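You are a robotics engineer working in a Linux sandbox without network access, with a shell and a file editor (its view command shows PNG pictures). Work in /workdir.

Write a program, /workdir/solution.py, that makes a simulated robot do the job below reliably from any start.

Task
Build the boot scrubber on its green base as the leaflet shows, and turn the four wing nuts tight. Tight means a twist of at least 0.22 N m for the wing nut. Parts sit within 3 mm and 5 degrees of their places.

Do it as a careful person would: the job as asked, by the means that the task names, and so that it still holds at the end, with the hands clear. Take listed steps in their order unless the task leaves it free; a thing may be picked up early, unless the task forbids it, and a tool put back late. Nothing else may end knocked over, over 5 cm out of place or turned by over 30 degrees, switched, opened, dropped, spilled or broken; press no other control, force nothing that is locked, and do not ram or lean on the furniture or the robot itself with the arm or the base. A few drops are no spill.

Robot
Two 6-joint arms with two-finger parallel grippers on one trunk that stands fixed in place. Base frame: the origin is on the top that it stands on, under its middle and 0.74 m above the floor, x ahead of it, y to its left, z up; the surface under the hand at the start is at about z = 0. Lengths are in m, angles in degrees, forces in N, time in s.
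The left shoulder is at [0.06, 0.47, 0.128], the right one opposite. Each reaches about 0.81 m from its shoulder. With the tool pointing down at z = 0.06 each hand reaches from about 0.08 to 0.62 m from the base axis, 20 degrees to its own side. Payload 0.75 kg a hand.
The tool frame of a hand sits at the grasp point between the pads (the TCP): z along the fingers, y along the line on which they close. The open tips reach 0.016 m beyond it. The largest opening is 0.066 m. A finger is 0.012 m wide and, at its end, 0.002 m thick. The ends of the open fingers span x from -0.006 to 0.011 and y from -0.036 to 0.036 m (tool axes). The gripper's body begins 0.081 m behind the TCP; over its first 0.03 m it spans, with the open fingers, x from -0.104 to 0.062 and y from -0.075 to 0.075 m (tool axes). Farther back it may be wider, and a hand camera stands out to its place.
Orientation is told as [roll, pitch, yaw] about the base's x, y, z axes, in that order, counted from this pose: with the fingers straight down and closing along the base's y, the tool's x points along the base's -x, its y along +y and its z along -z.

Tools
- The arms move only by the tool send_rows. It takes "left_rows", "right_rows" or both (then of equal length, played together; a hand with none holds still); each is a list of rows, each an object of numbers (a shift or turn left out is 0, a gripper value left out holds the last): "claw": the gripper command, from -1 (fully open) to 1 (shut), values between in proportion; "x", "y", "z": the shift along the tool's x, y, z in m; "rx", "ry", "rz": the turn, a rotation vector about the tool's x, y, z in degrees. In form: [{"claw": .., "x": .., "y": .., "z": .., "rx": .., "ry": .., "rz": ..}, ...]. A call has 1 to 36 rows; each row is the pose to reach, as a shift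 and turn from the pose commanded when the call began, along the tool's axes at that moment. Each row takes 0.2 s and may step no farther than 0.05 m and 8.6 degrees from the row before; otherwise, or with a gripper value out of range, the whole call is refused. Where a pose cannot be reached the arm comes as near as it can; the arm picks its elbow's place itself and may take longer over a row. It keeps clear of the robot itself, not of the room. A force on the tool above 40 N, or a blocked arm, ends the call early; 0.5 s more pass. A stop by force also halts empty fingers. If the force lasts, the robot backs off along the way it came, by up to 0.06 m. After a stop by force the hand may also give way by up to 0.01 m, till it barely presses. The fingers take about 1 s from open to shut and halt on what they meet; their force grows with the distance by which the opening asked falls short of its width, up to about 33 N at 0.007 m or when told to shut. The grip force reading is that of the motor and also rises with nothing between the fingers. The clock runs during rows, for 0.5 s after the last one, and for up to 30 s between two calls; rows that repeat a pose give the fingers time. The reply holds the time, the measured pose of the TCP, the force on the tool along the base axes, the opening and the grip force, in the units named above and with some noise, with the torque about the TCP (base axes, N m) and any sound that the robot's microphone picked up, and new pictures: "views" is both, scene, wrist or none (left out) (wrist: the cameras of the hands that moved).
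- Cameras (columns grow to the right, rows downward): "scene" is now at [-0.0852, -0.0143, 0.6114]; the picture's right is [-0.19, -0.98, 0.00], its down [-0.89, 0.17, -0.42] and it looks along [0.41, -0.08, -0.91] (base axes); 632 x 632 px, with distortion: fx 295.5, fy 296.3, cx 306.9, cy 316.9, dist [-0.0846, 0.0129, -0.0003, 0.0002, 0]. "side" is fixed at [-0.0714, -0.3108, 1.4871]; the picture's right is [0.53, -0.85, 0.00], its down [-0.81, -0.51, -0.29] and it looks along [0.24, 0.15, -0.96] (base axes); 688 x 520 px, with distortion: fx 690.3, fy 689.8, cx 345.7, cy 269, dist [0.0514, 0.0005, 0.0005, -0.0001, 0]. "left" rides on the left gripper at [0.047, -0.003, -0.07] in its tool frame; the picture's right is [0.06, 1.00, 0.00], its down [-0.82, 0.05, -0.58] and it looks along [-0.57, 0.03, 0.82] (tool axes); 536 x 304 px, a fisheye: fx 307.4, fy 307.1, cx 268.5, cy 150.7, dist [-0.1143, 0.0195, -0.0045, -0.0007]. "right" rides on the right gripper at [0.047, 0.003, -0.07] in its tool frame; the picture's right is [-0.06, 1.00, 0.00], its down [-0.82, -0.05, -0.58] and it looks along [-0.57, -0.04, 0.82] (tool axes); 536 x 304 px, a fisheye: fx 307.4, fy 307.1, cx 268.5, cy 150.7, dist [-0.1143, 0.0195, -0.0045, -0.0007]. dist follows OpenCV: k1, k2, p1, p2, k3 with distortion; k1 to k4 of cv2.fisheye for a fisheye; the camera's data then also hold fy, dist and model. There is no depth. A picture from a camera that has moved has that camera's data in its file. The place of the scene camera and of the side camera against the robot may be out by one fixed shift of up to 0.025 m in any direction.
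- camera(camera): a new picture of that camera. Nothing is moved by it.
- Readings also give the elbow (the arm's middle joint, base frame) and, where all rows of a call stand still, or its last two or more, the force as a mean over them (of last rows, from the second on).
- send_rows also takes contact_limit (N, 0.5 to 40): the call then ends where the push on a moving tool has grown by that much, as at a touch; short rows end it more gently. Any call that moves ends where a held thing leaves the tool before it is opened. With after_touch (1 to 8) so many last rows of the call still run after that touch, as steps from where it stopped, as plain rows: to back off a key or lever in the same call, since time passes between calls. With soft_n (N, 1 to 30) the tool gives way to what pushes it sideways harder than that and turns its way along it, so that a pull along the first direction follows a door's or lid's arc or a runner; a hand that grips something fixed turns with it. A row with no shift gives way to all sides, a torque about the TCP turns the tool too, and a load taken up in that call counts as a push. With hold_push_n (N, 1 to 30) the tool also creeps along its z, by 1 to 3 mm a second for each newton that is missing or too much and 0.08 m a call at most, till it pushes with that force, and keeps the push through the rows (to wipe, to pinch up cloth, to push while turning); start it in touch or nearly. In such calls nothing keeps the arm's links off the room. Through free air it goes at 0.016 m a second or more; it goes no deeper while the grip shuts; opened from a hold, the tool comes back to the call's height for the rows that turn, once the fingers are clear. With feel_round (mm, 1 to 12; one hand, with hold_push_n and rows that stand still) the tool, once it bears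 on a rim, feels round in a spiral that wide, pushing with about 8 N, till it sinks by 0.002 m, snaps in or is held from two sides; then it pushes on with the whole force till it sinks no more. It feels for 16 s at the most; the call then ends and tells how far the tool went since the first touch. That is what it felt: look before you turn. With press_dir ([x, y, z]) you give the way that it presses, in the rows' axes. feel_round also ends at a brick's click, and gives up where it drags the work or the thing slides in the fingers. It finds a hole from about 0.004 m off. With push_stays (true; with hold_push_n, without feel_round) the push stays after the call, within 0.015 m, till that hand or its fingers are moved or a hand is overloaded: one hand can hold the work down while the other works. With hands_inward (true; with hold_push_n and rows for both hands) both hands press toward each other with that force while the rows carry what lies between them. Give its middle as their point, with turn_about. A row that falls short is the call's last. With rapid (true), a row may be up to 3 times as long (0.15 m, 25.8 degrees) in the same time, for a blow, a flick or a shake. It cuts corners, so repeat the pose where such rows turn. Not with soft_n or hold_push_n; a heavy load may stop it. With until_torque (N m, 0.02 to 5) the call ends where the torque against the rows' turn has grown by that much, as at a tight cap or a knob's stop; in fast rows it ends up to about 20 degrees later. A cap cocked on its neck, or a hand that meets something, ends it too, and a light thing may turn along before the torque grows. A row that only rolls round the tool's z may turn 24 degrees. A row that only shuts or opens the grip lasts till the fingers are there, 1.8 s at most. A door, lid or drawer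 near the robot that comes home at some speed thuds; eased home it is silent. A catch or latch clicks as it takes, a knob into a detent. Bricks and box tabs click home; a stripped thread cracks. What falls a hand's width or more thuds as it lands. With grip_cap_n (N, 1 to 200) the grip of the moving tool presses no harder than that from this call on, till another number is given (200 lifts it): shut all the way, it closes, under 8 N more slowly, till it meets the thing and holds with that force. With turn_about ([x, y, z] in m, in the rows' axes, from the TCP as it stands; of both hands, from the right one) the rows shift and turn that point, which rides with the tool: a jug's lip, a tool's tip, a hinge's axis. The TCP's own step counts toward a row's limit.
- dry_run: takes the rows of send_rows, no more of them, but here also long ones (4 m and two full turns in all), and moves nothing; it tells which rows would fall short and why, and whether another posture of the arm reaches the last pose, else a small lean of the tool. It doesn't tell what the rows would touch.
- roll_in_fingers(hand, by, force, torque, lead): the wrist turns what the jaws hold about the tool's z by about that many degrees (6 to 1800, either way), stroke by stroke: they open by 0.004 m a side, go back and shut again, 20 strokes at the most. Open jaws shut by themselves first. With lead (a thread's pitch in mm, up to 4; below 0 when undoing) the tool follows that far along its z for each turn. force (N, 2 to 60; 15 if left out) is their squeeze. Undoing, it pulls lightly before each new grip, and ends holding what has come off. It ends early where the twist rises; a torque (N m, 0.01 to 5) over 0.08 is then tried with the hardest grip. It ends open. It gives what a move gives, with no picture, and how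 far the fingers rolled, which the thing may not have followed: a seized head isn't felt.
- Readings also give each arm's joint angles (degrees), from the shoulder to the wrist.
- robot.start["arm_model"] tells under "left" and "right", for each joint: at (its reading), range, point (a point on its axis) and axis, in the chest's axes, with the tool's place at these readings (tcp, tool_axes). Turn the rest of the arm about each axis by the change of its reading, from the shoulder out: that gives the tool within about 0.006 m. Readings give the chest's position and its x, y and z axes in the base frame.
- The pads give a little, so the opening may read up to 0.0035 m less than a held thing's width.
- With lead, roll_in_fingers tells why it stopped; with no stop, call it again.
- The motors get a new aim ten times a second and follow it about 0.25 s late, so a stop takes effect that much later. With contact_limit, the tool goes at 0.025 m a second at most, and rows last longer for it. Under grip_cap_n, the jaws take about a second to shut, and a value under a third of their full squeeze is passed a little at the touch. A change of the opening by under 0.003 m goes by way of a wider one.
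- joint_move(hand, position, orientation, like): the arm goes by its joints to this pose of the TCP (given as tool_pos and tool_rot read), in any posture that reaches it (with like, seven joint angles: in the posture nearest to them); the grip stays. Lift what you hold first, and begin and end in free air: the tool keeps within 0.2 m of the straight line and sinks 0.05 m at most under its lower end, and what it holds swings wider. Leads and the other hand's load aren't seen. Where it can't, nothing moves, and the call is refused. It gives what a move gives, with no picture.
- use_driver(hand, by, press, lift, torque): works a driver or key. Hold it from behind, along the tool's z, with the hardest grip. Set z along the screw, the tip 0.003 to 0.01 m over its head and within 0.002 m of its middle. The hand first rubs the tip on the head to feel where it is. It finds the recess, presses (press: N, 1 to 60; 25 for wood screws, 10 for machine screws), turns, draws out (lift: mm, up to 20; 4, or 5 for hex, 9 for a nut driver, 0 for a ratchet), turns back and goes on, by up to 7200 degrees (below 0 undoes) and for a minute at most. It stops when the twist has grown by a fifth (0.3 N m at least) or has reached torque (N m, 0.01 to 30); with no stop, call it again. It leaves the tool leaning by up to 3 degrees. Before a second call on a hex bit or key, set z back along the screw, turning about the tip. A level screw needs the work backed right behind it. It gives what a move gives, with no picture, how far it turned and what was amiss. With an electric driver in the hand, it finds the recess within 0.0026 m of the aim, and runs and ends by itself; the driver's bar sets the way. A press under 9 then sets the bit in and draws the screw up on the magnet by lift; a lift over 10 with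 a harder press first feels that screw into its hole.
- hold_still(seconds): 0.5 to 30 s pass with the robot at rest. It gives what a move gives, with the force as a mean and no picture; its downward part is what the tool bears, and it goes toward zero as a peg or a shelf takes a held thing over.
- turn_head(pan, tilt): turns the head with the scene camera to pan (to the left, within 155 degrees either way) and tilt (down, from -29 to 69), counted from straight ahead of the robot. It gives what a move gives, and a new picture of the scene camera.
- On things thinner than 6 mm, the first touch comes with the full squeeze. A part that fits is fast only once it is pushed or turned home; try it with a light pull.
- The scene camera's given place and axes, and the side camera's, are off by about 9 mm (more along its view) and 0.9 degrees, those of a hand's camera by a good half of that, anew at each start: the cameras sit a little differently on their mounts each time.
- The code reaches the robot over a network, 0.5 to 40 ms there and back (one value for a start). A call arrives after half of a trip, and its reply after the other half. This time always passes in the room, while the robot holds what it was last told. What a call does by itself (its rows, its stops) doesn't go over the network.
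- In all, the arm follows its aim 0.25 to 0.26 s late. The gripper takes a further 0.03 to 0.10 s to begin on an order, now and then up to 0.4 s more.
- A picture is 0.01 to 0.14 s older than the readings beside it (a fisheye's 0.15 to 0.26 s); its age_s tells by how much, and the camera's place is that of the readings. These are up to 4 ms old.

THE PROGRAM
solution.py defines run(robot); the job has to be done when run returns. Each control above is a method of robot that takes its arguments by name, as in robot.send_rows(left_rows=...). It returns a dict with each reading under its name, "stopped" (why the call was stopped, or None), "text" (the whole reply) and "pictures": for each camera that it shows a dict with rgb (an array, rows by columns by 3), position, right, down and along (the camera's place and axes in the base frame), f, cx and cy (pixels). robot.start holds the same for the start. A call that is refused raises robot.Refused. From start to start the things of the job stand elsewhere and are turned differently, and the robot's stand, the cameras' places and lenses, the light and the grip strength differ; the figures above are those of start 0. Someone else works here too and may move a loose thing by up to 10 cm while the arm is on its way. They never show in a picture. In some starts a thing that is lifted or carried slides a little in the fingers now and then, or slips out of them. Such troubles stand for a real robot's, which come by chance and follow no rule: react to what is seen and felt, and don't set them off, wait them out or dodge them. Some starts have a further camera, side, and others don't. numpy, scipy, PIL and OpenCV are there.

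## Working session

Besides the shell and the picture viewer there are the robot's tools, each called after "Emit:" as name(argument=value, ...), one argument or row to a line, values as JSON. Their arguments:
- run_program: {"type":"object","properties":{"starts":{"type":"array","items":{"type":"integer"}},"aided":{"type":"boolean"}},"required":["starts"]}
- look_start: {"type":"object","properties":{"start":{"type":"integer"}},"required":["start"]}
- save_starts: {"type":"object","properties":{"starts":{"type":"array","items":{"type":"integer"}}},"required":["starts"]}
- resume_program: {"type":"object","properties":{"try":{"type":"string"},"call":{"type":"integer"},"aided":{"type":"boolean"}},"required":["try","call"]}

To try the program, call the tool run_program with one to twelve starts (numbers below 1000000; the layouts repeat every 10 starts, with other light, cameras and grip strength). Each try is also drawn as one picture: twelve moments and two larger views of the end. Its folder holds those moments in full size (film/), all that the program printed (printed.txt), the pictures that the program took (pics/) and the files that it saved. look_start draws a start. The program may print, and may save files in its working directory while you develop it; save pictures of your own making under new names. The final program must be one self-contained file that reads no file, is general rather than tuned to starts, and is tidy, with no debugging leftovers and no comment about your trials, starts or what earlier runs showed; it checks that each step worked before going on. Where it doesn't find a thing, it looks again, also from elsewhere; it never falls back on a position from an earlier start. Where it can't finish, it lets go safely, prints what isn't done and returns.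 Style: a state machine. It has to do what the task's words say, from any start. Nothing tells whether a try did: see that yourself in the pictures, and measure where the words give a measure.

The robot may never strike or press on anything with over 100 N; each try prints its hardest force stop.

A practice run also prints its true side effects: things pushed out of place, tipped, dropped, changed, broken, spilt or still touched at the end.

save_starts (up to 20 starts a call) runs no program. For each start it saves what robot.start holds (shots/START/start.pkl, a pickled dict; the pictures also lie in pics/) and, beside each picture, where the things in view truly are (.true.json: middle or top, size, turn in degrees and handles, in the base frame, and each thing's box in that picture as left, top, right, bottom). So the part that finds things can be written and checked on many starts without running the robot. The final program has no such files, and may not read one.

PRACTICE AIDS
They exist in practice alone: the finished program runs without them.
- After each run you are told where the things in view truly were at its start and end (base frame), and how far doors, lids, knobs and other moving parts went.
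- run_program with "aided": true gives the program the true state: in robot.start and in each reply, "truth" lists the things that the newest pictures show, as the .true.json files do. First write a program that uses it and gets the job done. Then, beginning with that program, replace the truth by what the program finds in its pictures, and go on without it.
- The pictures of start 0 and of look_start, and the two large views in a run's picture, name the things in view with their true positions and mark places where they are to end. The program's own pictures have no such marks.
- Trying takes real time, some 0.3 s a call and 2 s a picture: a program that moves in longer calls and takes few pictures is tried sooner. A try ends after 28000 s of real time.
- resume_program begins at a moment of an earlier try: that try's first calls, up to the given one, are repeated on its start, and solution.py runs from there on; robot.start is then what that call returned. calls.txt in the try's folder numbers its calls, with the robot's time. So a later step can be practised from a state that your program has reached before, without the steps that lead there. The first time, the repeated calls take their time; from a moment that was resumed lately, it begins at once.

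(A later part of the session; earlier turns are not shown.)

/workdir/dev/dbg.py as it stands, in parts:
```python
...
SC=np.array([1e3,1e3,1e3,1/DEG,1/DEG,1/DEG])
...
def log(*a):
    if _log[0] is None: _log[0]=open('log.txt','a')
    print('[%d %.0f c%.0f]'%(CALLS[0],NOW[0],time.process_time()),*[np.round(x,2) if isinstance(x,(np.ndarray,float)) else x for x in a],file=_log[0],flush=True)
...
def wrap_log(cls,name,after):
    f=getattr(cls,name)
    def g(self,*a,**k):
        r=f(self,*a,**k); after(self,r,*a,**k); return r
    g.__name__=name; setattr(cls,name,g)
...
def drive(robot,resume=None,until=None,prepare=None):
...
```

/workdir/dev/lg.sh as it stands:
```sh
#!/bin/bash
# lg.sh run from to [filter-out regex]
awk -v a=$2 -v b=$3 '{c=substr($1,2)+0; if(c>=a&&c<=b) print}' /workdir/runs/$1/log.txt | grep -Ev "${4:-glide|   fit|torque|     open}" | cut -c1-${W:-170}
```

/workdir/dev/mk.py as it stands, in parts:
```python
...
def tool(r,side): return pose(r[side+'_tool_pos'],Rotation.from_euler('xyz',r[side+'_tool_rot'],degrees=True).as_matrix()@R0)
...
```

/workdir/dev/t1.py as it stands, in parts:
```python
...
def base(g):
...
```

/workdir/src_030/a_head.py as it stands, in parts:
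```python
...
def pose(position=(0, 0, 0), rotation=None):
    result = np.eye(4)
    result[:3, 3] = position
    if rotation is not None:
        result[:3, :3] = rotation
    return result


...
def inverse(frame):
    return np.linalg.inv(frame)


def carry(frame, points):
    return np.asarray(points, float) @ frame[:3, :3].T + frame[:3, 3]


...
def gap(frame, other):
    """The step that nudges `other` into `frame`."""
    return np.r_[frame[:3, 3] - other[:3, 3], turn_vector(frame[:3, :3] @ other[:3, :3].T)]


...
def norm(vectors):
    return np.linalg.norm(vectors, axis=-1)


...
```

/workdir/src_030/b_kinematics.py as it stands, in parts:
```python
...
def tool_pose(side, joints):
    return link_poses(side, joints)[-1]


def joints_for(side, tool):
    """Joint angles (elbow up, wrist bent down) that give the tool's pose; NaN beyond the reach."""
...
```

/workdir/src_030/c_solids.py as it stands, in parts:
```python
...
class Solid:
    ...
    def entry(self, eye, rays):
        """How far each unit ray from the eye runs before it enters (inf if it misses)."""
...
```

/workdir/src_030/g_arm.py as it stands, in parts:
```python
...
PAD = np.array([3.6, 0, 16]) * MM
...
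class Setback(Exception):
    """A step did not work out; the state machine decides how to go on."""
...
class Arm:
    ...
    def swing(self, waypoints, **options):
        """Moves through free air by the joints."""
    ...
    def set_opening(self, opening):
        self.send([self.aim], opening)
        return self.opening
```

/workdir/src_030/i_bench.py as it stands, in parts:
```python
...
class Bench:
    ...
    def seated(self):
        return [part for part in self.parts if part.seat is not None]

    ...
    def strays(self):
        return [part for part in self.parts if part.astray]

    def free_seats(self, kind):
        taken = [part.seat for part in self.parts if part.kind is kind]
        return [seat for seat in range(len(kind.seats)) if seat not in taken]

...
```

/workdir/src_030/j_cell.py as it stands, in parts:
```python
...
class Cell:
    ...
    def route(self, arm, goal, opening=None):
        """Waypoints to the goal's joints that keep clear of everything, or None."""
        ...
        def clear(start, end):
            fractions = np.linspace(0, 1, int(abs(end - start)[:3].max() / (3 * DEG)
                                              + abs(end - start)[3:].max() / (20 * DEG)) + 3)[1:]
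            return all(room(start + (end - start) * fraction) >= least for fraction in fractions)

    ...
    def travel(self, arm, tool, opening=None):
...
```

```bash
cd /workdir; sed -n 108,174p src/f_search.py; cat > dev/e16.py <<'E'
from dbg import *
PLANS=[['sole','sole','spacer'],['bar','spacer','strip'],['sole','side','strip'],['spacer','side','nut'],['sole','bar','side'],['spacer','strip','nut']]
def run(robot):
    import re,zlib
    seed=zlib.crc32(np.asarray(robot.start['pictures']['scene']['rgb']).tobytes()); rng=np.random.default_rng(seed)
    plan=list(PLANS[seed%6]); log('PLAN',plan); travel=Cell.travel; pending=[]; fails=[0]
    def dropping(cell,arm,tool,opening=None):
        word=arm in cell.held and sys._getframe(1).f_code.co_name=='bring' and not pending and [w for w in plan if w in cell.held[arm][0].kind.name]
        if word:
            kind=cell.held[arm][0].kind; n=len(cell.bench.seated())
            if (n>=2 if word[0]=='sole' else word[0]=='nut' or rng.random()<0.6 or len(cell.bench.free_seats(kind))==1):
                plan.remove(word[0]); route=cell.route(arm,joints_for(arm.side,tool))
                if route:
                    pts=np.array([arm.joints,*route]); s=np.r_[0,np.cumsum([norm(gap(tool_pose(arm.side,a),tool_pose(arm.side,b))[:3]) for a,b in zip(pts,pts[1:])])]
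                    d0=s[-1]-rng.uniform(0.0,0.07); stop=np.array([np.interp(d0,s,pts[:,j]) for j in range(6)])
                    arm.swing([p for p,d in zip(pts[1:],s[1:]) if d<d0]+[stop])
                    log('DROP',word[0],(arm.tool[:3,3]*1e3).round(),'from base',(carry(inverse(cell.bench.base.frame),arm.tool[:3,3])*1e3).round())
                    arm.set_opening(arm.opening+0.006); arm.set_opening(0); arm.shut=False; pending.append(n)
                    raise Setback('dropped on purpose')
        return travel(cell,arm,tool,opening)
    Cell.travel=dropping
    def until(b,name):
        if pending and name=='choose' and len(b.bench.seated())>pending[0] and not b.bench.strays(): pending.clear(); log('RECOVERED'); print('recovered',NOW[0])
        if name=='search' and b.searches%4==2: log('GIVE UP at comb'); print('harness stop: comb'); return True
        if name=='run_down' and pending and not plan: log('RECOVERED'); print('recovered nut'); return True
        return name=='choose' and (NOW[0]>2300 or not (plan or pending) or NOW[0]>1950 and not pending)
    drive(robot,None,until)
wrap_log(Planner,'squeeze_in',lambda P,r,parts,arms:parts and log('  SQUEEZE',r and ((gap(inverse(r.grip.tool@pose(PAD))@r.entry@pose(PAD),pose())*SC).round(),round(r.opening*1e3),(carry(r.grip.tool,PAD)*1e3).round())))
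E
cd dev; python3 mk.py dbg.py e16.py; cd ..; python3 -c "import solution"
```

```text
    return REWARDS[material, view.labels[pixels[:, 1], pixels[:, 0]]][visible].sum() / (visible.sum() + 1)


def skin(solids, count, random):
    """Points spread evenly over the outside of a shape, with their normals and materials."""
    solids = [solid for solid in solids if solid.material not in (HOLE, RIDGE)]
    corners = Body(solids, pose()).corners()
    points = random.uniform(corners.min(0) - MM, corners.max(0) + MM, (60 * count, 3))
    distances = np.array([solid.distance(points) for solid in solids])
    chosen = np.flatnonzero(abs(distances.min(0) - 0.5 * MM) < 0.5 * MM)[:count]
    owners = [solids[index] for index in distances.argmin(0)[chosen]]
    normals = [solid.planes[(solid.planes @ np.r_[point, 1]).argmax(), :3] for solid, point in zip(owners, points[chosen])]
    return points[chosen], np.array(normals), np.array([solid.material for solid in owners])


class Traces:
    """What pictures from several sides show that the known things do not explain."""

    def __init__(self, views, scene):
        self.views, self.depths, self.gains, self.random = views, [], [], np.random.default_rng(0)
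        matches = np.maximum(REWARDS, np.eye(12, dtype=np.float32))
        for view in views:
            pixels = np.indices(view.labels.shape)[::-1].reshape(2, -1).T
            depth, expected = cast(scene + view.screens, view.eye, view.rays(pixels))
            fitting, explained = matches[:, view.labels.ravel()], matches[expected, view.labels.ravel()]
            gains = fitting - explained + 0.25 * (1 - fitting) * (1 - explained)
            self.gains.append(gains * ((expected != CLUTTER) & view.shows(pixels)))
            self.depths.append(depth)

    def gain(self, points, materials, normals=None):
        """How much better the pictures are explained by the materials at the points, on average."""
        total = 0
        for view, depth, gains in zip(self.views, self.depths, self.gains):
            pixels, toward = view.project(points), view.eye - points
            index = np.where(view.shows(pixels), np.round(pixels) @ (1, view.rgb.shape[1]), 0).astype(int)
            facing = 1 if normals is None else 4 * np.maximum((normals * unit(toward)).sum(-1), 0)
            total = total + gains[materials, index] * facing * (norm(toward) < depth[index] + 3 * MM)
        return total / len(self.views)

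    def best_poses(self, solids, centre, radius):
        """The poses, turned in any way, at which a shape explains most: (score, pose), best first."""
        random = self.random
        points, normals, materials = skin(solids, 160, random)
        middle = points.mean(0)
        levers = np.maximum(np.sqrt(points.var(0).sum() - points.var(0)), 0.015)

        def scores(places, spins):
            turned = spins.as_matrix().transpose(0, 2, 1)
            return self.gain((points - middle) @ turned + places[:, None], materials, normals @ turned).mean(1)

        spots = random.uniform((-radius, -radius, 0), (radius, radius, 0.13), (60000, 3)) + centre * (1, 1, 0)
        promise = np.max([self.gain(spots, material) for material in set(materials)], 0).clip(0.01) ** 4
        places = spots[random.choice(len(spots), 6000, p=promise / promise.sum())]
        spins = Rotation.from_quat(random.normal(size=(len(places), 4)))
        score = np.concatenate([scores(places[i:i + 1000], spins[i:i + 1000]) for i in range(0, len(places), 1000)])
        for count, stride in zip(np.geomspace(100, 12, 30).astype(int), np.geomspace(0.012, MM, 30)):
            kept = np.argsort(-score)[:count].repeat(14)
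            steps = stride * random.normal(size=(len(kept), 6)) * (random.random((len(kept), 6)) < 0.5)
            steps[::14] = 0
            places = places[kept] + spins[kept].apply(steps[:, :3])
            spins = spins[kept] * Rotation.from_rotvec(steps[:, 3:] / levers)
            score = scores(places, spins)
            best = score.reshape(-1, 14).argmax(1) + np.arange(count) * 14
            places, spins, score = places[best], spins[best], score[best]
        return [(score[i], pose(places[i], spins[i].as_matrix()) @ pose(-middle)) for i in np.argsort(-score)]
```

Emit:
run_program(
  starts=[1000,1001,1002,1003,1004,1005,1006,1007,1008,1009,1012,1015],
  aided=true,
)

```text
start 1000: the program ran to its end; ended at 1671 s after 676 calls; force stops 0; side effects: none; picture: runs/031_start1000/film.png
truly, at the start (base frame, m): black sole brush middle [0.486, -0.126, 0.023], turned 177.0 degrees; red sole brush middle [0.396, 0.086, 0.023], turned -38.0 degrees; red sole brush middle [0.234, 0.274, 0.023], turned -96.0 degrees; black sole brush middle [0.109, 0.128, 0.023], turned -109.0 degrees; scraper bar middle [0.256, 0.362, 0.016], turned 6.0 degrees; yellow side brush middle [0.295, -0.352, 0.02], turned -97.0 degrees; cover strip middle [0.222, -0.554, 0.018], turned -90.0 degrees; scraper bar middle [0.512, 0.106, 0.016], turned -90.0 degrees; yellow side brush middle [0.292, -0.454, 0.02], turned -85.0 degrees; cover strip middle [0.221, -0.612, 0.018], turned -90.0 degrees; spacer tube middle [0.577, -0.102, 0.018], turned -14.0 degrees; spacer tube middle [0.473, -0.248, 0.018], turned -33.0 degrees; spacer tube middle [0.394, -0.606, 0.018], turned 157.0 degrees; spacer tube middle [0.416, -0.373, 0.018], turned -97.0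 degrees; wing nut middle [0.275, -0.673, 0.01], turned 61.0 degrees; wing nut middle [0.44, -0.165, 0.01], turned 98.0 degrees
truly, at the end (base frame, m): black sole brush middle [0.315, -0.08, 0.032], turned 90.0 degrees; red sole brush middle [0.316, -0.172, 0.032], turned -90.0 degrees; red sole brush middle [0.315, -0.126, 0.032], turned 90.0 degrees; black sole brush middle [0.316, -0.218, 0.032], turned 90.0 degrees; scraper bar middle [0.247, -0.149, 0.041], turned -90.0 degrees; yellow side brush middle [0.295, -0.352, 0.02], turned -97.0 degrees; cover strip middle [0.222, -0.554, 0.018], turned -90.0 degrees; scraper bar middle [0.384, -0.149, 0.041], turned 90.0 degrees; yellow side brush middle [0.292, -0.454, 0.02], turned -85.0 degrees; cover strip middle [0.221, -0.612, 0.018], turned -90.0 degrees; spacer tube middle [0.247, -0.262, 0.047], turned -8.0 degrees; spacer tube middle [0.383, -0.262, 0.047], turned -35.0 degrees; spacer tube middle [0.247, -0.038, 0.047], turned -134.0 degrees; spacer tube middle [0.279, -0.271, 0.027], turned -102.0 degrees; wing nut middle [0.275, -0.673, 0.01], turned 61.0 degrees; wing nut middle [0.44, -0.165, 0.01], turned 98.0 degrees
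setback in bring: dropped on purpose
setback in grasp: the fingers did not close on the red sole brush
recovered 662.6
setback in bring: dropped on purpose
setback in grasp: the fingers did not close on the black sole brush
recovered 1012.2
setback in bring: dropped on purpose
recovered 1671.2
t 1671 calls 676

start 1001: the program ran to its end; ended at 1602 s after 672 calls; force stops 0; side effects: none; picture: runs/031_start1001/film.png
truly, at the start (base frame, m): black sole brush middle [0.148, 0.286, 0.023], turned 95.0 degrees; red sole brush middle [0.165, 0.352, 0.023], turned -83.0 degrees; red sole brush middle [0.531, 0.387, 0.023], turned -26.0 degrees; black sole brush middle [0.3, 0.488, 0.023], turned 154.0 degrees; scraper bar middle [0.394, 0.448, 0.016], turned -92.0 degrees; yellow side brush middle [0.211, -0.095, 0.02], turned -83.0 degrees; cover strip middle [0.281, -0.276, 0.018], turned -94.0 degrees; scraper bar middle [0.446, 0.361, 0.016], turned -90.0 degrees; yellow side brush middle [0.178, -0.196, 0.02], turned -87.0 degrees; cover strip middle [0.277, -0.334, 0.018], turned -94.0 degrees; spacer tube middle [0.53, 0.131, 0.018], turned -151.0 degrees; spacer tube middle [0.393, -0.042, 0.018], turned 160.0 degrees; spacer tube middle [0.444, -0.162, 0.018], turned -4.0 degrees; spacer tube middle [0.433, -0.435, 0.018], turned 7.0 degrees; wing nut middle [0.405, 0.2, 0.01], turned 149.0 degrees; wing nut middle [0.442, 0.072, 0.01], turned -124.0 degrees
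truly, at the end (base frame, m): black sole brush middle [0.266, 0.169, 0.032], turned 90.0 degrees; red sole brush middle [0.265, 0.077, 0.032], turned -90.0 degrees; red sole brush middle [0.265, 0.123, 0.032], turned 90.0 degrees; black sole brush middle [0.265, 0.03, 0.032], turned 90.0 degrees; scraper bar middle [0.333, 0.1, 0.041], turned 90.0 degrees; yellow side brush middle [0.265, 0.197, 0.084], turned -90.0 degrees; cover strip middle [0.281, -0.276, 0.018], turned -94.0 degrees; scraper bar middle [0.196, 0.099, 0.041], turned -90.0 degrees; yellow side brush middle [0.178, -0.196, 0.02], turned -87.0 degrees; cover strip middle [0.277, -0.334, 0.018], turned -94.0 degrees; spacer tube middle [0.332, 0.212, 0.047], turned -64.0 degrees; spacer tube middle [0.197, -0.012, 0.047], turned -139.0 degrees; spacer tube middle [0.197, 0.212, 0.047], turned 48.0 degrees; spacer tube middle [0.333, -0.012, 0.047], turned 62.0 degrees; wing nut middle [0.405, 0.2, 0.01], turned 149.0 degrees; wing nut middle [0.442, 0.072, 0.01], turned -124.0 degrees
setback in grasp: the red sole brush has been moved
setback in bring: dropped on purpose
recovered 547.8
setback in bring: dropped on purpose
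setback in grasp: the scraper bar has been moved
recovered 912.7
setback in bring: dropped on purpose
recovered 1601.6
t 1602 calls 672

start 1002: the program ran to its end; ended at 1994 s after 861 calls; force stops 0; side effects: bs nut0 is still touched; picture: runs/031_start1002/film.png
truly, at the start (base frame, m): black sole brush middle [0.303, 0.144, 0.023], turned -98.0 degrees; red sole brush middle [0.293, 0.226, 0.023], turned -108.0 degrees; red sole brush middle [0.301, 0.322, 0.023], turned 85.0 degrees; black sole brush middle [0.688, 0.127, 0.023], turned -32.0 degrees; scraper bar middle [0.409, 0.429, 0.016], turned 160.0 degrees; yellow side brush middle [0.278, -0.247, 0.02], turned -100.0 degrees; cover strip middle [0.284, -0.45, 0.018], turned -84.0 degrees; scraper bar middle [0.476, 0.212, 0.016], turned -73.0 degrees; yellow side brush middle [0.305, -0.344, 0.02], turned -90.0 degrees; cover strip middle [0.29, -0.508, 0.018], turned -84.0 degrees; spacer tube middle [0.513, -0.173, 0.018], turned 136.0 degrees; spacer tube middle [0.423, -0.311, 0.018], turned 72.0 degrees; spacer tube middle [0.389, -0.57, 0.018], turned 145.0 degrees; spacer tube middle [0.471, -0.42, 0.018], turned -47.0 degrees; wing nut middle [0.476, -0.349, 0.01], turned -19.0 degrees; wing nut middle [0.42, -0.472, 0.01], turned 36.0 degrees
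truly, at the end (base frame, m): black sole brush middle [0.314, 0.019, 0.032], turned -91.0 degrees; red sole brush middle [0.313, -0.073, 0.032], turned -91.0 degrees; red sole brush middle [0.314, -0.027, 0.032], turned 89.0 degrees; black sole brush middle [0.313, -0.12, 0.032], turned 89.0 degrees; scraper bar middle [0.381, -0.051, 0.041], turned 89.0 degrees; yellow side brush middle [0.312, -0.149, 0.084], turned 89.0 degrees; cover strip middle [0.312, -0.163, 0.108], turned -91.0 degrees; scraper bar middle [0.246, -0.05, 0.041], turned -91.0 degrees; yellow side brush middle [0.315, 0.047, 0.084], turned -90.0 degrees; cover strip middle [0.314, 0.061, 0.108], turned 89.0 degrees; spacer tube middle [0.383, 0.061, 0.047], turned 97.0 degrees; spacer tube middle [0.38, -0.164, 0.047], turned 70.0 degrees; spacer tube middle [0.248, 0.062, 0.047], turned -132.0 degrees; spacer tube middle [0.244, -0.162, 0.047], turned -14.0 degrees; wing nut middle [0.38, -0.164, 0.128], turned -110.0 degrees; wing nut middle [0.42, -0.472, 0.01], turned 36.0 degrees
setback in grasp: the black sole brush has been moved
setback in bring: dropped on purpose
setback in grasp: the fingers did not get down
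recovered 1174.0
setback in bring: dropped on purpose
recovered nut
t 1994 calls 861

start 1003: the program ran to its end; ended at 1134 s after 502 calls; force stops 0; side effects: none; picture: runs/031_start1003/film.png
truly, at the start (base frame, m): black sole brush middle [0.261, 0.346, 0.023], turned -88.0 degrees; red sole brush middle [0.553, 0.172, 0.023], turned 53.0 degrees; red sole brush middle [0.284, 0.593, 0.023], turned 51.0 degrees; black sole brush middle [0.268, 0.452, 0.023], turned -72.0 degrees; scraper bar middle [0.426, 0.481, 0.016], turned -93.0 degrees; yellow side brush middle [0.333, -0.06, 0.02], turned -90.0 degrees; cover strip middle [0.185, -0.235, 0.018], turned -79.0 degrees; scraper bar middle [0.572, 0.393, 0.016], turned -128.0 degrees; yellow side brush middle [0.31, -0.15, 0.02], turned -87.0 degrees; cover strip middle [0.196, -0.292, 0.018], turned -79.0 degrees; spacer tube middle [0.506, 0.023, 0.018], turned -90.0 degrees; spacer tube middle [0.513, -0.163, 0.018], turned -108.0 degrees; spacer tube middle [0.368, -0.269, 0.018], turned 147.0 degrees; spacer tube middle [0.385, -0.337, 0.018], turned 119.0 degrees; wing nut middle [0.505, -0.068, 0.01], turned 110.0 degrees; wing nut middle [0.382, -0.215, 0.01], turned 0.0 degrees
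truly, at the end (base frame, m): black sole brush middle [0.315, 0.22, 0.032], turned -90.0 degrees; red sole brush middle [0.316, 0.127, 0.032], turned 90.0 degrees; red sole brush middle [0.315, 0.173, 0.032], turned 90.0 degrees; black sole brush middle [0.316, 0.081, 0.032], turned -90.0 degrees; scraper bar middle [0.247, 0.15, 0.041], turned -90.0 degrees; yellow side brush middle [0.333, -0.06, 0.02], turned -90.0 degrees; cover strip middle [0.185, -0.235, 0.018], turned -79.0 degrees; scraper bar middle [0.384, 0.15, 0.041], turned 90.0 degrees; yellow side brush middle [0.31, -0.15, 0.02], turned -87.0 degrees; cover strip middle [0.196, -0.292, 0.018], turned -79.0 degrees; spacer tube middle [0.383, 0.262, 0.047], turned -71.0 degrees; spacer tube middle [0.273, 0.196, 0.036], turned -129.0 degrees; spacer tube middle [0.247, 0.039, 0.047], turned 175.0 degrees; spacer tube middle [0.247, 0.262, 0.047], turned -140.0 degrees; wing nut middle [0.505, -0.068, 0.01], turned 110.0 degrees; wing nut middle [0.382, -0.215, 0.01], turned 0.0 degrees
setback in bring: dropped on purpose
recovered 1090.1
harness stop: comb
t 1134 calls 502

start 1004: the program ran to its end; ended at 1052 s after 409 calls; force stops 0; side effects: none; picture: runs/031_start1004/film.png
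truly, at the start (base frame, m): black sole brush middle [0.104, 0.138, 0.023], turned 119.0 degrees; red sole brush middle [0.225, 0.322, 0.023], turned -89.0 degrees; red sole brush middle [0.272, 0.457, 0.023], turned 84.0 degrees; black sole brush middle [0.279, 0.392, 0.023], turned -92.0 degrees; scraper bar middle [0.435, 0.372, 0.016], turned -86.0 degrees; yellow side brush middle [0.265, -0.132, 0.02], turned -90.0 degrees; cover strip middle [0.335, -0.323, 0.018], turned -91.0 degrees; scraper bar middle [0.619, 0.281, 0.016], turned 135.0 degrees; yellow side brush middle [0.271, -0.233, 0.02], turned -103.0 degrees; cover strip middle [0.334, -0.381, 0.018], turned -91.0 degrees; spacer tube middle [0.471, 0.144, 0.018], turned 128.0 degrees; spacer tube middle [0.578, 0.055, 0.018], turned 95.0 degrees; spacer tube middle [0.494, -0.173, 0.018], turned 62.0 degrees; spacer tube middle [0.48, -0.354, 0.018], turned -64.0 degrees; wing nut middle [0.576, 0.134, 0.01], turned 7.0 degrees; wing nut middle [0.465, -0.008, 0.01], turned 90.0 degrees
truly, at the end (base frame, m): black sole brush middle [0.315, 0.12, 0.032], turned -90.0 degrees; red sole brush middle [0.314, 0.073, 0.032], turned 90.0 degrees; red sole brush middle [0.314, 0.028, 0.032], turned 90.0 degrees; black sole brush middle [0.315, -0.019, 0.032], turned -90.0 degrees; scraper bar middle [0.247, 0.05, 0.041], turned -90.0 degrees; yellow side brush middle [0.265, -0.132, 0.02], turned -90.0 degrees; cover strip middle [0.335, -0.323, 0.018], turned -91.0 degrees; scraper bar middle [0.475, 0.046, 0.003], turned 78.0 degrees; yellow side brush middle [0.271, -0.233, 0.02], turned -103.0 degrees; cover strip middle [0.334, -0.381, 0.018], turned -91.0 degrees; spacer tube middle [0.547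, 0.139, 0.018], turned 64.0 degrees; spacer tube middle [0.578, 0.055, 0.018], turned 95.0 degrees; spacer tube middle [0.494, -0.173, 0.018], turned 62.0 degrees; spacer tube middle [0.48, -0.354, 0.018], turned -64.0 degrees; wing nut middle [0.583, 0.133, 0.01], turned 20.0 degrees; wing nut middle [0.515, -0.006, 0.01], turned 71.0 degrees
setback in bring: dropped on purpose
recovered 510.5
setback in grasp: the scraper bar has slipped out
setback in bring: dropped on purpose
setback in grasp: the scraper bar has been moved
harness stop: comb
t 1052 calls 409

start 1005: the program ran to its end; ended at 1945 s after 848 calls; force stops 1, the hardest at 40 N; side effects: none; picture: runs/031_start1005/film.png
truly, at the start (base frame, m): black sole brush middle [0.151, 0.228, 0.023], turned -98.0 degrees; red sole brush middle [0.247, 0.297, 0.023], turned 97.0 degrees; red sole brush middle [0.348, 0.502, 0.023], turned -42.0 degrees; black sole brush middle [0.222, 0.379, 0.023], turned -75.0 degrees; scraper bar middle [0.458, 0.348, 0.016], turned -93.0 degrees; yellow side brush middle [0.299, -0.148, 0.02], turned -92.0 degrees; cover strip middle [0.176, -0.249, 0.018], turned -73.0 degrees; scraper bar middle [0.55, 0.357, 0.016], turned 79.0 degrees; yellow side brush middle [0.387, -0.252, 0.02], turned -86.0 degrees; cover strip middle [0.192, -0.305, 0.018], turned -73.0 degrees; spacer tube middle [0.481, 0.067, 0.018], turned -49.0 degrees; spacer tube middle [0.586, 0.081, 0.018], turned -92.0 degrees; spacer tube middle [0.504, -0.082, 0.018], turned -160.0 degrees; spacer tube middle [0.531, 0.022, 0.018], turned 39.0 degrees; wing nut middle [0.463, -0.076, 0.01], turned -92.0 degrees; wing nut middle [0.47, 0.122, 0.01], turned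 93.0 degrees
truly, at the end (base frame, m): black sole brush middle [0.315, 0.119, 0.032], turned -90.0 degrees; red sole brush middle [0.315, 0.073, 0.032], turned 90.0 degrees; red sole brush middle [0.315, 0.028, 0.032], turned -90.0 degrees; black sole brush middle [0.315, -0.019, 0.032], turned -90.0 degrees; scraper bar middle [0.247, 0.05, 0.041], turned -90.0 degrees; yellow side brush middle [0.315, -0.047, 0.084], turned 90.0 degrees; cover strip middle [0.315, 0.162, 0.108], turned 90.0 degrees; scraper bar middle [0.383, 0.05, 0.041], turned 90.0 degrees; yellow side brush middle [0.315, 0.148, 0.084], turned -90.0 degrees; cover strip middle [0.315, -0.062, 0.108], turned 90.0 degrees; spacer tube middle [0.383, 0.162, 0.047], turned -127.0 degrees; spacer tube middle [0.383, -0.062, 0.047], turned 37.0 degrees; spacer tube middle [0.247, -0.061, 0.047], turned -128.0 degrees; spacer tube middle [0.247, 0.162, 0.047], turned 69.0 degrees; wing nut middle [0.463, -0.076, 0.01], turned -92.0 degrees; wing nut middle [0.383, 0.162, 0.129], turned -89.0 degrees
setback in bring: dropped on purpose
recovered 1036.4
setback in bring: dropped on purpose
setback in align: the cover strip is not seen in the fingers
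recovered 1727.9
setback in bring: dropped on purpose
recovered nut
t 1945 calls 848

start 1006: the program ran to its end; ended at 2120 s after 882 calls; force stops 0; side effects: none; picture: runs/031_start1006/film.png
truly, at the start (base frame, m): black sole brush middle [0.37, 0.341, 0.023], turned 83.0 degrees; red sole brush middle [0.381, 0.41, 0.023], turned -92.0 degrees; red sole brush middle [0.242, 0.615, 0.023], turned -123.0 degrees; black sole brush middle [0.394, 0.492, 0.023], turned -101.0 degrees; scraper bar middle [0.618, 0.249, 0.016], turned 1.0 degrees; yellow side brush middle [0.299, -0.05, 0.02], turned -85.0 degrees; cover strip middle [0.302, -0.229, 0.018], turned -88.0 degrees; scraper bar middle [0.571, 0.447, 0.016], turned 105.0 degrees; yellow side brush middle [0.34, -0.139, 0.02], turned -91.0 degrees; cover strip middle [0.304, -0.287, 0.018], turned -88.0 degrees; spacer tube middle [0.519, -0.141, 0.018], turned -98.0 degrees; spacer tube middle [0.421, -0.236, 0.018], turned 126.0 degrees; spacer tube middle [0.456, -0.028, 0.018], turned -111.0 degrees; spacer tube middle [0.451, -0.319, 0.018], turned -135.0 degrees; wing nut middle [0.375, -0.366, 0.01], turned -128.0 degrees; wing nut middle [0.489, -0.244, 0.01], turned -45.0 degrees
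truly, at the end (base frame, m): black sole brush middle [0.315, 0.22, 0.032], turned 90.0 degrees; red sole brush middle [0.315, 0.127, 0.032], turned -90.0 degrees; red sole brush middle [0.316, 0.174, 0.032], turned -90.0 degrees; black sole brush middle [0.316, 0.082, 0.032], turned -90.0 degrees; scraper bar middle [0.247, 0.15, 0.041], turned -90.0 degrees; yellow side brush middle [0.315, 0.053, 0.084], turned 90.0 degrees; cover strip middle [0.315, 0.039, 0.108], turned -90.0 degrees; scraper bar middle [0.383, 0.151, 0.041], turned 90.0 degrees; yellow side brush middle [0.316, 0.248, 0.084], turned -90.0 degrees; cover strip middle [0.316, 0.262, 0.108], turned -90.0 degrees; spacer tube middle [0.383, 0.262, 0.047], turned 37.0 degrees; spacer tube middle [0.247, 0.038, 0.047], turned 160.0 degrees; spacer tube middle [0.383, 0.038, 0.047], turned -149.0 degrees; spacer tube middle [0.247, 0.261, 0.047], turned -12.0 degrees; wing nut middle [0.375, -0.366, 0.01], turned -128.0 degrees; wing nut middle [0.489, -0.244, 0.01], turned -45.0 degrees
setback in grasp: the red sole brush has slipped out
setback in bring: dropped on purpose
recovered 1190.1
setback in grasp: the side brush has slipped out
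setback in grasp: the cover strip has slipped out
setback in bring: dropped on purpose
setback in lay_down: the left arm was stopped on its way
recovered 2119.7
t 2120 calls 882

start 1007: the program ran to its end; ended at 736 s after 317 calls; force stops 0; side effects: none; picture: runs/031_start1007/film.png
truly, at the start (base frame, m): black sole brush middle [0.443, 0.384, 0.023], turned 177.0 degrees; red sole brush middle [0.563, 0.312, 0.023], turned 169.0 degrees; red sole brush middle [0.322, 0.497, 0.023], turned -97.0 degrees; black sole brush middle [0.307, 0.317, 0.023], turned -84.0 degrees; scraper bar middle [0.221, 0.598, 0.016], turned 18.0 degrees; yellow side brush middle [0.32, -0.085, 0.02], turned -92.0 degrees; cover strip middle [0.28, -0.302, 0.018], turned -114.0 degrees; scraper bar middle [0.493, 0.456, 0.016], turned 91.0 degrees; yellow side brush middle [0.263, -0.181, 0.02], turned -97.0 degrees; cover strip middle [0.256, -0.354, 0.018], turned -114.0 degrees; spacer tube middle [0.472, -0.1, 0.018], turned -44.0 degrees; spacer tube middle [0.415, -0.313, 0.018], turned 75.0 degrees; spacer tube middle [0.566, 0.12, 0.018], turned 169.0 degrees; spacer tube middle [0.477, -0.371, 0.018], turned 164.0 degrees; wing nut middle [0.489, 0.174, 0.01], turned -100.0 degrees; wing nut middle [0.389, -0.177, 0.01], turned 146.0 degrees
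truly, at the end (base frame, m): black sole brush middle [0.315, 0.169, 0.032], turned -90.0 degrees; red sole brush middle [0.315, 0.076, 0.032], turned -90.0 degrees; red sole brush middle [0.315, 0.123, 0.032], turned -90.0 degrees; black sole brush middle [0.315, 0.031, 0.032], turned -90.0 degrees; scraper bar middle [0.221, 0.598, 0.016], turned 18.0 degrees; yellow side brush middle [0.32, -0.085, 0.02], turned -92.0 degrees; cover strip middle [0.28, -0.302, 0.018], turned -114.0 degrees; scraper bar middle [0.247, 0.1, 0.041], turned -90.0 degrees; yellow side brush middle [0.263, -0.181, 0.02], turned -97.0 degrees; cover strip middle [0.256, -0.354, 0.018], turned -114.0 degrees; spacer tube middle [0.472, -0.1, 0.018], turned -44.0 degrees; spacer tube middle [0.415, -0.313, 0.018], turned 75.0 degrees; spacer tube middle [0.566, 0.12, 0.018], turned 169.0 degrees; spacer tube middle [0.477, -0.371, 0.018], turned 164.0 degrees; wing nut middle [0.489, 0.174, 0.01], turned -100.0 degrees; wing nut middle [0.389, -0.177, 0.01], turned 146.0 degrees
setback in bring: dropped on purpose
recovered 482.4
harness stop: comb
t 736 calls 317

start 1008: the program ran to its end; ended at 1538 s after 578 calls; force stops 1, the hardest at 40 N; side effects: none; picture: runs/031_start1008/film.png
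truly, at the start (base frame, m): black sole brush middle [0.238, 0.037, 0.023], turned -74.0 degrees; red sole brush middle [0.422, 0.221, 0.023], turned 1.0 degrees; red sole brush middle [0.101, 0.263, 0.023], turned 133.0 degrees; black sole brush middle [0.289, 0.186, 0.023], turned -91.0 degrees; scraper bar middle [0.489, 0.11, 0.016], turned -100.0 degrees; yellow side brush middle [0.264, -0.351, 0.02], turned -81.0 degrees; cover strip middle [0.305, -0.526, 0.018], turned -90.0 degrees; scraper bar middle [0.583, 0.052, 0.016], turned -99.0 degrees; yellow side brush middle [0.31, -0.453, 0.02], turned -95.0 degrees; cover strip middle [0.305, -0.584, 0.018], turned -90.0 degrees; spacer tube middle [0.454, -0.49, 0.018], turned -96.0 degrees; spacer tube middle [0.473, -0.353, 0.018], turned -6.0 degrees; spacer tube middle [0.423, -0.322, 0.018], turned -29.0 degrees; spacer tube middle [0.169, -0.577, 0.018], turned 129.0 degrees; wing nut middle [0.439, -0.444, 0.01], turned 176.0 degrees; wing nut middle [0.526, -0.114, 0.01], turned 38.0 degrees
truly, at the end (base frame, m): black sole brush middle [0.316, -0.219, 0.032], turned -90.0 degrees; red sole brush middle [0.316, -0.173, 0.032], turned 90.0 degrees; red sole brush middle [0.315, -0.127, 0.032], turned 90.0 degrees; black sole brush middle [0.315, -0.08, 0.032], turned 90.0 degrees; scraper bar middle [0.201, -0.149, 0.003], turned -90.0 degrees; yellow side brush middle [0.264, -0.351, 0.02], turned -81.0 degrees; cover strip middle [0.305, -0.526, 0.018], turned -90.0 degrees; scraper bar middle [0.583, 0.052, 0.016], turned -99.0 degrees; yellow side brush middle [0.31, -0.453, 0.02], turned -95.0 degrees; cover strip middle [0.305, -0.584, 0.018], turned -90.0 degrees; spacer tube middle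 [0.454, -0.49, 0.018], turned -96.0 degrees; spacer tube middle [0.473, -0.353, 0.018], turned -6.0 degrees; spacer tube middle [0.423, -0.322, 0.018], turned -29.0 degrees; spacer tube middle [0.169, -0.577, 0.018], turned 129.0 degrees; wing nut middle [0.439, -0.444, 0.01], turned 176.0 degrees; wing nut middle [0.526, -0.114, 0.01], turned 38.0 degrees
setback in bring: dropped on purpose
recovered 596.1
setback in bring: dropped on purpose
setback in grasp: the fingers did not get down
setback in grasp: the scraper bar has been moved
setback in grasp: the scraper bar has slipped out
setback in grasp: the fingers did not close on the scraper bar
setback in grasp: the fingers did not close on the scraper bar
setback in grasp: the fingers did not close on the scraper bar
setback in grasp: the fingers did not close on the scraper bar
setback in grasp: the fingers did not close on the scraper bar
not done: 2 x scraper bar, 4 x spacer tube, 2 x side brush, 2 x cover strip, 4 x wing nut
t 1538 calls 578

start 1009: the program ran to its end; ended at 1413 s after 602 calls; force stops 0; side effects: none; picture: runs/031_start1009/film.png
truly, at the start (base frame, m): black sole brush middle [0.333, 0.247, 0.023], turned -94.0 degrees; red sole brush middle [0.246, 0.317, 0.023], turned -88.0 degrees; red sole brush middle [0.282, 0.503, 0.023], turned 53.0 degrees; black sole brush middle [0.316, 0.406, 0.023], turned 94.0 degrees; scraper bar middle [0.46, 0.376, 0.016], turned -90.0 degrees; yellow side brush middle [0.341, -0.141, 0.02], turned 92.0 degrees; cover strip middle [0.301, -0.323, 0.018], turned -90.0 degrees; scraper bar middle [0.598, 0.319, 0.016], turned -98.0 degrees; yellow side brush middle [0.275, -0.241, 0.02], turned 82.0 degrees;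 cover strip middle [0.301, -0.381, 0.018], turned -90.0 degrees; spacer tube middle [0.588, 0.06, 0.018], turned 65.0 degrees; spacer tube middle [0.463, -0.069, 0.018], turned -168.0 degrees; spacer tube middle [0.257, -0.447, 0.018], turned 78.0 degrees; spacer tube middle [0.468, 0.015, 0.018], turned 57.0 degrees; wing nut middle [0.492, 0.108, 0.01], turned 45.0 degrees; wing nut middle [0.5, 0.059, 0.01], turned 168.0 degrees
truly, at the end (base frame, m): black sole brush middle [0.316, 0.12, 0.032], turned -90.0 degrees; red sole brush middle [0.316, 0.073, 0.032], turned 90.0 degrees; red sole brush middle [0.315, 0.027, 0.032], turned 90.0 degrees; black sole brush middle [0.315, -0.019, 0.032], turned 90.0 degrees; scraper bar middle [0.247, 0.05, 0.041], turned -90.0 degrees; yellow side brush middle [0.315, -0.048, 0.084], turned 90.0 degrees; cover strip middle [0.301, -0.323, 0.018], turned -90.0 degrees; scraper bar middle [0.383, 0.05, 0.041], turned 90.0 degrees; yellow side brush middle [0.275, -0.241, 0.02], turned 82.0 degrees; cover strip middle [0.301, -0.381, 0.018], turned -90.0 degrees; spacer tube middle [0.383, 0.162, 0.047], turned 34.0 degrees; spacer tube middle [0.247, -0.062, 0.047], turned -111.0 degrees; spacer tube middle [0.383, -0.062, 0.047], turned 130.0 degrees; spacer tube middle [0.247, 0.162, 0.047], turned 51.0 degrees; wing nut middle [0.492, 0.108, 0.01], turned 45.0 degrees; wing nut middle [0.5, 0.059, 0.01], turned 168.0 degrees
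setback in bring: dropped on purpose
recovered 527.4
setback in bring: dropped on purpose
recovered 674.2
setback in grasp: the scraper bar has been moved
setback in bring: dropped on purpose
recovered 1413.4
t 1413 calls 602

start 1012: the program ran to its end; ended at 1983 s after 789 calls; force stops 0; side effects: none; picture: runs/031_start1012/film.png
truly, at the start (base frame, m): black sole brush middle [0.303, 0.144, 0.023], turned -98.0 degrees; red sole brush middle [0.294, 0.226, 0.023], turned -108.0 degrees; red sole brush middle [0.301, 0.322, 0.023], turned 85.0 degrees; black sole brush middle [0.688, 0.126, 0.023], turned -32.0 degrees; scraper bar middle [0.409, 0.429, 0.016], turned 160.0 degrees; yellow side brush middle [0.278, -0.247, 0.02], turned -100.0 degrees; cover strip middle [0.284, -0.45, 0.018], turned -84.0 degrees; scraper bar middle [0.476, 0.212, 0.016], turned -73.0 degrees; yellow side brush middle [0.305, -0.345, 0.02], turned -90.0 degrees; cover strip middle [0.29, -0.508, 0.018], turned -84.0 degrees; spacer tube middle [0.513, -0.173, 0.018], turned 136.0 degrees; spacer tube middle [0.423, -0.311, 0.018], turned 72.0 degrees; spacer tube middle [0.389, -0.57, 0.018], turned 145.0 degrees; spacer tube middle [0.471, -0.42, 0.018], turned -47.0 degrees; wing nut middle [0.476, -0.349, 0.01], turned -19.0 degrees; wing nut middle [0.42, -0.473, 0.01], turned 36.0 degrees
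truly, at the end (base frame, m): black sole brush middle [0.316, 0.018, 0.032], turned -90.0 degrees; red sole brush middle [0.314, -0.072, 0.032], turned -90.0 degrees; red sole brush middle [0.315, -0.027, 0.032], turned 90.0 degrees; black sole brush middle [0.315, -0.119, 0.032], turned -90.0 degrees; scraper bar middle [0.247, -0.051, 0.041], turned -90.0 degrees; yellow side brush middle [0.315, -0.148, 0.084], turned 90.0 degrees; cover strip middle [0.284, -0.45, 0.018], turned -84.0 degrees; scraper bar middle [0.383, -0.05, 0.041], turned 90.0 degrees; yellow side brush middle [0.305, -0.345, 0.02], turned -90.0 degrees; cover strip middle [0.29, -0.508, 0.018], turned -84.0 degrees; spacer tube middle [0.384, 0.062, 0.047], turned -66.0 degrees; spacer tube middle [0.383, -0.162, 0.047], turned 70.0 degrees; spacer tube middle [0.247, 0.062, 0.047], turned -125.0 degrees; spacer tube middle [0.247, -0.162, 0.047], turned -42.0 degrees; wing nut middle [0.476, -0.349, 0.01], turned -19.0 degrees; wing nut middle [0.42, -0.473, 0.01], turned 36.0 degrees
setback in bring: dropped on purpose
setback in grasp: the fingers did not close on the scraper bar
setback in grasp: the scraper bar has been moved
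setback in grasp: the scraper bar has been moved
setback in grasp: the fingers did not close on the scraper bar
recovered 1197.1
setback in bring: dropped on purpose
recovered 1687.8
setback in grasp: the side brush has slipped out
t 1983 calls 789

start 1015: the program ran to its end; ended at 2334 s after 934 calls; force stops 0; side effects: none; picture: runs/031_start1015/film.png
truly, at the start (base frame, m): black sole brush middle [0.151, 0.228, 0.023], turned -98.0 degrees; red sole brush middle [0.247, 0.297, 0.023], turned 97.0 degrees; red sole brush middle [0.348, 0.502, 0.023], turned -42.0 degrees; black sole brush middle [0.222, 0.378, 0.023], turned -75.0 degrees; scraper bar middle [0.458, 0.348, 0.016], turned -93.0 degrees; yellow side brush middle [0.299, -0.149, 0.02], turned -92.0 degrees; cover strip middle [0.176, -0.249, 0.018], turned -73.0 degrees; scraper bar middle [0.551, 0.357, 0.016], turned 79.0 degrees; yellow side brush middle [0.387, -0.253, 0.02], turned -86.0 degrees; cover strip middle [0.192, -0.305, 0.018], turned -73.0 degrees; spacer tube middle [0.481, 0.067, 0.018], turned -49.0 degrees; spacer tube middle [0.586, 0.081, 0.018], turned -92.0 degrees; spacer tube middle [0.504, -0.082, 0.018], turned -160.0 degrees; spacer tube middle [0.531, 0.022, 0.018], turned 39.0 degrees; wing nut middle [0.463, -0.076, 0.01], turned -92.0 degrees; wing nut middle [0.47, 0.122, 0.01], turned 93.0 degrees
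truly, at the end (base frame, m): 
setback in bring: dropped on purpose
recovered 708.2
setback in bring: dropped on purpose
setback in grasp: the spacer tube has been moved
setback in grasp: the spacer tube has been moved
setback in grasp: the spacer tube has been moved
setback in grasp: the spacer tube has been moved
setback in grasp: the spacer tube has been moved
recovered 1301.1
setback in bring: dropped on purpose
setback in grasp: the fingers did not close on the cover strip
setback in grasp: the fingers did not close on the cover strip
t 2334 calls 934
```

```bash
cd /workdir; X='glide|   fit|torque|     open|agree|go_and_see|held'; echo 1007; W=140 dev/lg.sh 031_start1007 285 400 "$X" | tail -32; echo; echo 1004;  W=140 dev/lg.sh 031_start1004 300 420 "$X|== (choose|review|recover)" | tail -32; echo; echo 1008; W=140 dev/lg.sh 031_start1008 280 600 "$X|== (choose|review|recover)|track_base|still_there" | tail -62
```

```text
1007
[286 654 c51] == insert
[291 661 c51]   on_pegs True
[291 661 c51] == lower
[296 671 c52] == verify
[299 676 c53] == count_in
[299 676 c53] == choose
[299 676 c53] == search
[304 694 c55]   track_base True [319.3  100.46   3.  ] 0.09
[306 699 c55] stock sid(261,-164) sid(317,-70) cov(267,-360) cov(291,-308) spa(423,-316) spa(478,-99) spa(483,-374) spa(572,121) win(399,-18
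[306 699 c55] == choose
[306 699 c55] == search
[317 736 c59]   TRACE scraper bar False 3 [319. 100.   3.] up [-0. -0.  1.]
[317 736 c59] == choose
[317 736 c59] GIVE UP at comb
[317 736 c59] real 1075

1004
[334 794 c63]   pinpoint True [633.2 264.9  -0.4] -46.3
[334 794 c63] == grasp left scraper bar seat 1 tilt 16 at [633. 265.  -0.] -46 to [388.  41.]
[336 798 c63]   still_there True
[341 808 c63] == bring
[342 812 c63] DROP bar [398.  44. 200.] from base [ 78.   3. 198.]
[344 814 c63] SETBACK bring Setback('dropped on purpose') 
[351 842 c64]   track_base True [319.25  41.97   2.49] -0.96
[351 842 c64] == look_at_seat
[364 884 c70]   TRACE scraper bar True 3 [470.  55.  -7.] up [-0.01  0.74  0.67]
[367 899 c71]   track_base True [319.25  41.97   2.49] -0.96
[369 904 c71] stock scr(470,55) sid(267,-225) sid(258,-124) cov(343,-339) cov(331,-392) spa(481,-370) spa(496,-185) spa(586,43) spa(563,126)
[369 904 c71]   SQUEEZE (array([-0., -0.,  0.,  8.,  0.,  0.]), 18, array([-40.,  12.,  18.]))
[369 904 c71] == grasp right scraper bar seat None tilt 45 at [470.  55.  -7.] 78 to [  80. -125.]
[372 917 c72]   still_there False
[372 917 c72] SETBACK grasp Setback('the scraper bar has been moved') 
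[377 934 c73]   track_base True [319.42  41.98   2.49] -0.97
[389 971 c76]   TRACE scraper bar True 3 [483.  17. -11.] up [0.   0.98 0.21]
[392 986 c78]   track_base True [319.42  41.98   2.49] -0.97
[394 991 c78] stock scr(483,17) sid(267,-225) sid(256,-124) cov(339,-339) cov(343,-400) spa(482,-370) spa(496,-185) spa(586,41) spa(559,128)
[394 991 c80]   SQUEEZE None
[394 991 c83]   SQUEEZE None
[394 991 c83] == search
[397 1006 c84]   track_base True [319.42  41.98   2.49] -0.97
[399 1011 c84] stock scr(483,17) sid(267,-225) sid(260,-124) cov(343,-339) cov(327,-392) spa(477,-368) spa(493,-184) spa(587,43) spa(563,126
[399 1011 c86]   SQUEEZE None
[399 1011 c89]   SQUEEZE None
[399 1011 c89] == search
[409 1052 c92]   TRACE scraper bar True 3 [488.  13.   5.] up [-0.    0.94 -0.34]
[409 1052 c93]   SQUEEZE None
[409 1052 c93]   SQUEEZE None
[409 1052 c93] GIVE UP at comb
[409 1052 c93] real 1400

1008
[299 699 c43] == verify
[302 702 c43] == count_in
[310 735 c45] stock sid(310,-444) sid(258,-340) cov(311,-600) cov(315,-540) scr(491,109) scr(583,48) spa(457,-497) spa(425,-325) spa(473,-35
[310 735 c46] == inspect left scraper bar seat None tilt 0 at [491. 109.   0.] 80 to [140.   0.]
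[313 747 c46]   pinpoint True [492.3 105.1   0.7] 79.5
[313 747 c46] == grasp left scraper bar seat None tilt 0 at [492. 105.   1.] 80 to [140.   0.]
[320 762 c46] == lay_down
[326 780 c47] == inspect right scraper bar seat 0 tilt 0 at [140.   0.   0.] 90 to [ 248. -153.]
[331 806 c47]   pinpoint True [137.7   0.6  -0.9] 90.3
[331 806 c47] == grasp right scraper bar seat 0 tilt 0 at [138.   1.  -1.] 90 to [ 248. -153.]
[339 823 c48] == bring
[341 828 c48] DROP bar [ 237. -149.  208.] from base [-79.   4. 205.]
[342 829 c48] !! send_rows  {'heard': 'thud'} []
[343 830 c48] SETBACK bring Setback('dropped on purpose') 
[348 843 c49] == look_at_seat
[364 892 c55]   TRACE scraper bar True 4 [ 183. -159.  -10.] up [0.   0.38 0.92]
[369 918 c56] stock scr(183,-159) sid(310,-444) sid(262,-340) cov(313,-600) cov(315,-540) scr(583,48) spa(456,-498) spa(423,-325) spa(475,-3
[369 918 c56] == grasp right scraper bar seat 1 tilt 0 at [ 183. -159.  -10.] -88 to [ 384. -154.]
[381 949 c57] SETBACK grasp Setback('the fingers did not get down') 
[402 1014 c63]   TRACE scraper bar False 4 [ 182. -159.  -10.] up [0.   0.38 0.92]
[407 1039 c65] stock sid(306,-444) sid(262,-340) cov(313,-600) cov(311,-540) scr(177,-156) scr(583,48) spa(419,-320) spa(457,-497) spa(473,-
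[407 1039 c65] == inspect right scraper bar seat None tilt 0 at [ 177. -157.   13.] -88 to [ 100. -175.]
[410 1055 c67]   pinpoint True [ 204.1 -115.8   13.2] 92.4
[410 1055 c67] == grasp right scraper bar seat None tilt 0 at [ 204. -116.   13.] 92 to [  80. -125.]
[413 1063 c67] SETBACK grasp Setback('the scraper bar has been moved') 
[423 1092 c70] stock sid(306,-444) sid(262,-342) cov(313,-600) cov(313,-540) scr(177,-154) scr(583,48) spa(456,-498) spa(423,-325) spa(473,-
[423 1092 c70] == inspect right scraper bar seat None tilt 0 at [ 177. -155.   13.] -88 to [ 100. -175.]
[426 1108 c72]   pinpoint False [ 177.  -154.5   13. ] -88.3
[428 1113 c73]   pinpoint True [ 193.7 -153.5   13. ] -87.5
[428 1113 c73] == grasp right scraper bar seat None tilt 0 at [ 194. -153.   13.] -88 to [ 100. -150.]
[437 1129 c73] !! send_rows stopped in row 1 (right hand): the force on the tool passed its limit at 40 N (the reading {} []
[439 1131 c73] SETBACK grasp Setback('the scraper bar has slipped out') 
[458 1190 c80]   TRACE scraper bar False 4 [ 193. -152.    0.] up [0. 0. 1.]
[463 1216 c82] stock sid(310,-444) sid(264,-340) cov(315,-600) cov(315,-540) scr(181,-156) scr(583,48) spa(427,-323) spa(460,-498) spa(477,-
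[463 1216 c82] == inspect right scraper bar seat None tilt 0 at [ 181. -157.   13.] -88 to [ 100. -150.]
[466 1233 c84]   pinpoint True [ 195.9 -149.7   12.9] -88.6
[466 1233 c84] == grasp right scraper bar seat None tilt 0 at [ 196. -150.   13.] -89 to [ 100. -150.]
[475 1252 c84] SETBACK grasp Setback('the fingers did not close on the scraper bar') 
[489 1288 c87] stock sid(310,-444) sid(264,-340) cov(315,-600) cov(315,-540) scr(181,-151) scr(583,49) spa(427,-323) spa(453,-494) spa(476,-
[489 1288 c87] == inspect right scraper bar seat None tilt 0 at [ 181. -152.   13.] -91 to [ 100. -150.]
[492 1305 c89]   pinpoint True [ 197.9 -149.5   13. ] -89.9
[492 1305 c89] == grasp right scraper bar seat None tilt 0 at [ 198. -150.   13.] -90 to [ 120. -150.]
[502 1332 c89] SETBACK grasp Setback('the fingers did not close on the scraper bar') 
[513 1359 c92] stock sid(310,-444) sid(262,-340) cov(315,-600) cov(315,-540) scr(193,-152) scr(583,44) spa(427,-323) spa(476,-358) spa(451,-
[513 1359 c92] == inspect right scraper bar seat 0 tilt 0 at [ 193. -152.    0.] 89 to [ 248. -154.]
[516 1375 c94]   pinpoint True [ 198.  -149.2   13. ] -89.9
[516 1375 c94] == grasp right scraper bar seat None tilt 0 at [ 198. -149.   13.] -90 to [ 120. -150.]
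[525 1394 c94] SETBACK grasp Setback('the fingers did not close on the scraper bar') 
[536 1422 c97] stock sid(308,-444) sid(262,-340) cov(315,-600) cov(303,-528) scr(181,-151) scr(583,49) spa(462,-500) spa(425,-323) spa(476,-
[536 1422 c97] == inspect right scraper bar seat None tilt 0 at [ 181. -152.   13.] -91 to [ 100. -150.]
[539 1438 c98]   pinpoint True [ 198.2 -155.1   13. ] -89.9
[539 1438 c99] == grasp right scraper bar seat None tilt 8 at [ 198. -155.   13.] -90 to [ 120. -150.]
[548 1457 c99] SETBACK grasp Setback('the fingers did not close on the scraper bar') 
[559 1485 c103] stock sid(306,-444) sid(264,-340) cov(313,-600) cov(311,-540) scr(193,-160) scr(583,49) spa(419,-320) spa(454,-494) spa(473,
[559 1485 c103] == inspect right scraper bar seat 0 tilt 0 at [ 193. -160.    0.] 89 to [ 248. -153.]
[562 1500 c104]   pinpoint True [ 193.1 -148.1   12.8] -89.9
[562 1500 c104] == grasp right scraper bar seat None tilt 8 at [ 193. -148.   13.] -90 to [ 100. -175.]
[571 1519 c105] SETBACK grasp Setback('the fingers did not close on the scraper bar') 
[571 1519 c105] == give_up
[571 1519 c105] == finish
[578 1538 c105] == report
[578 1538 c105] real 1905
```

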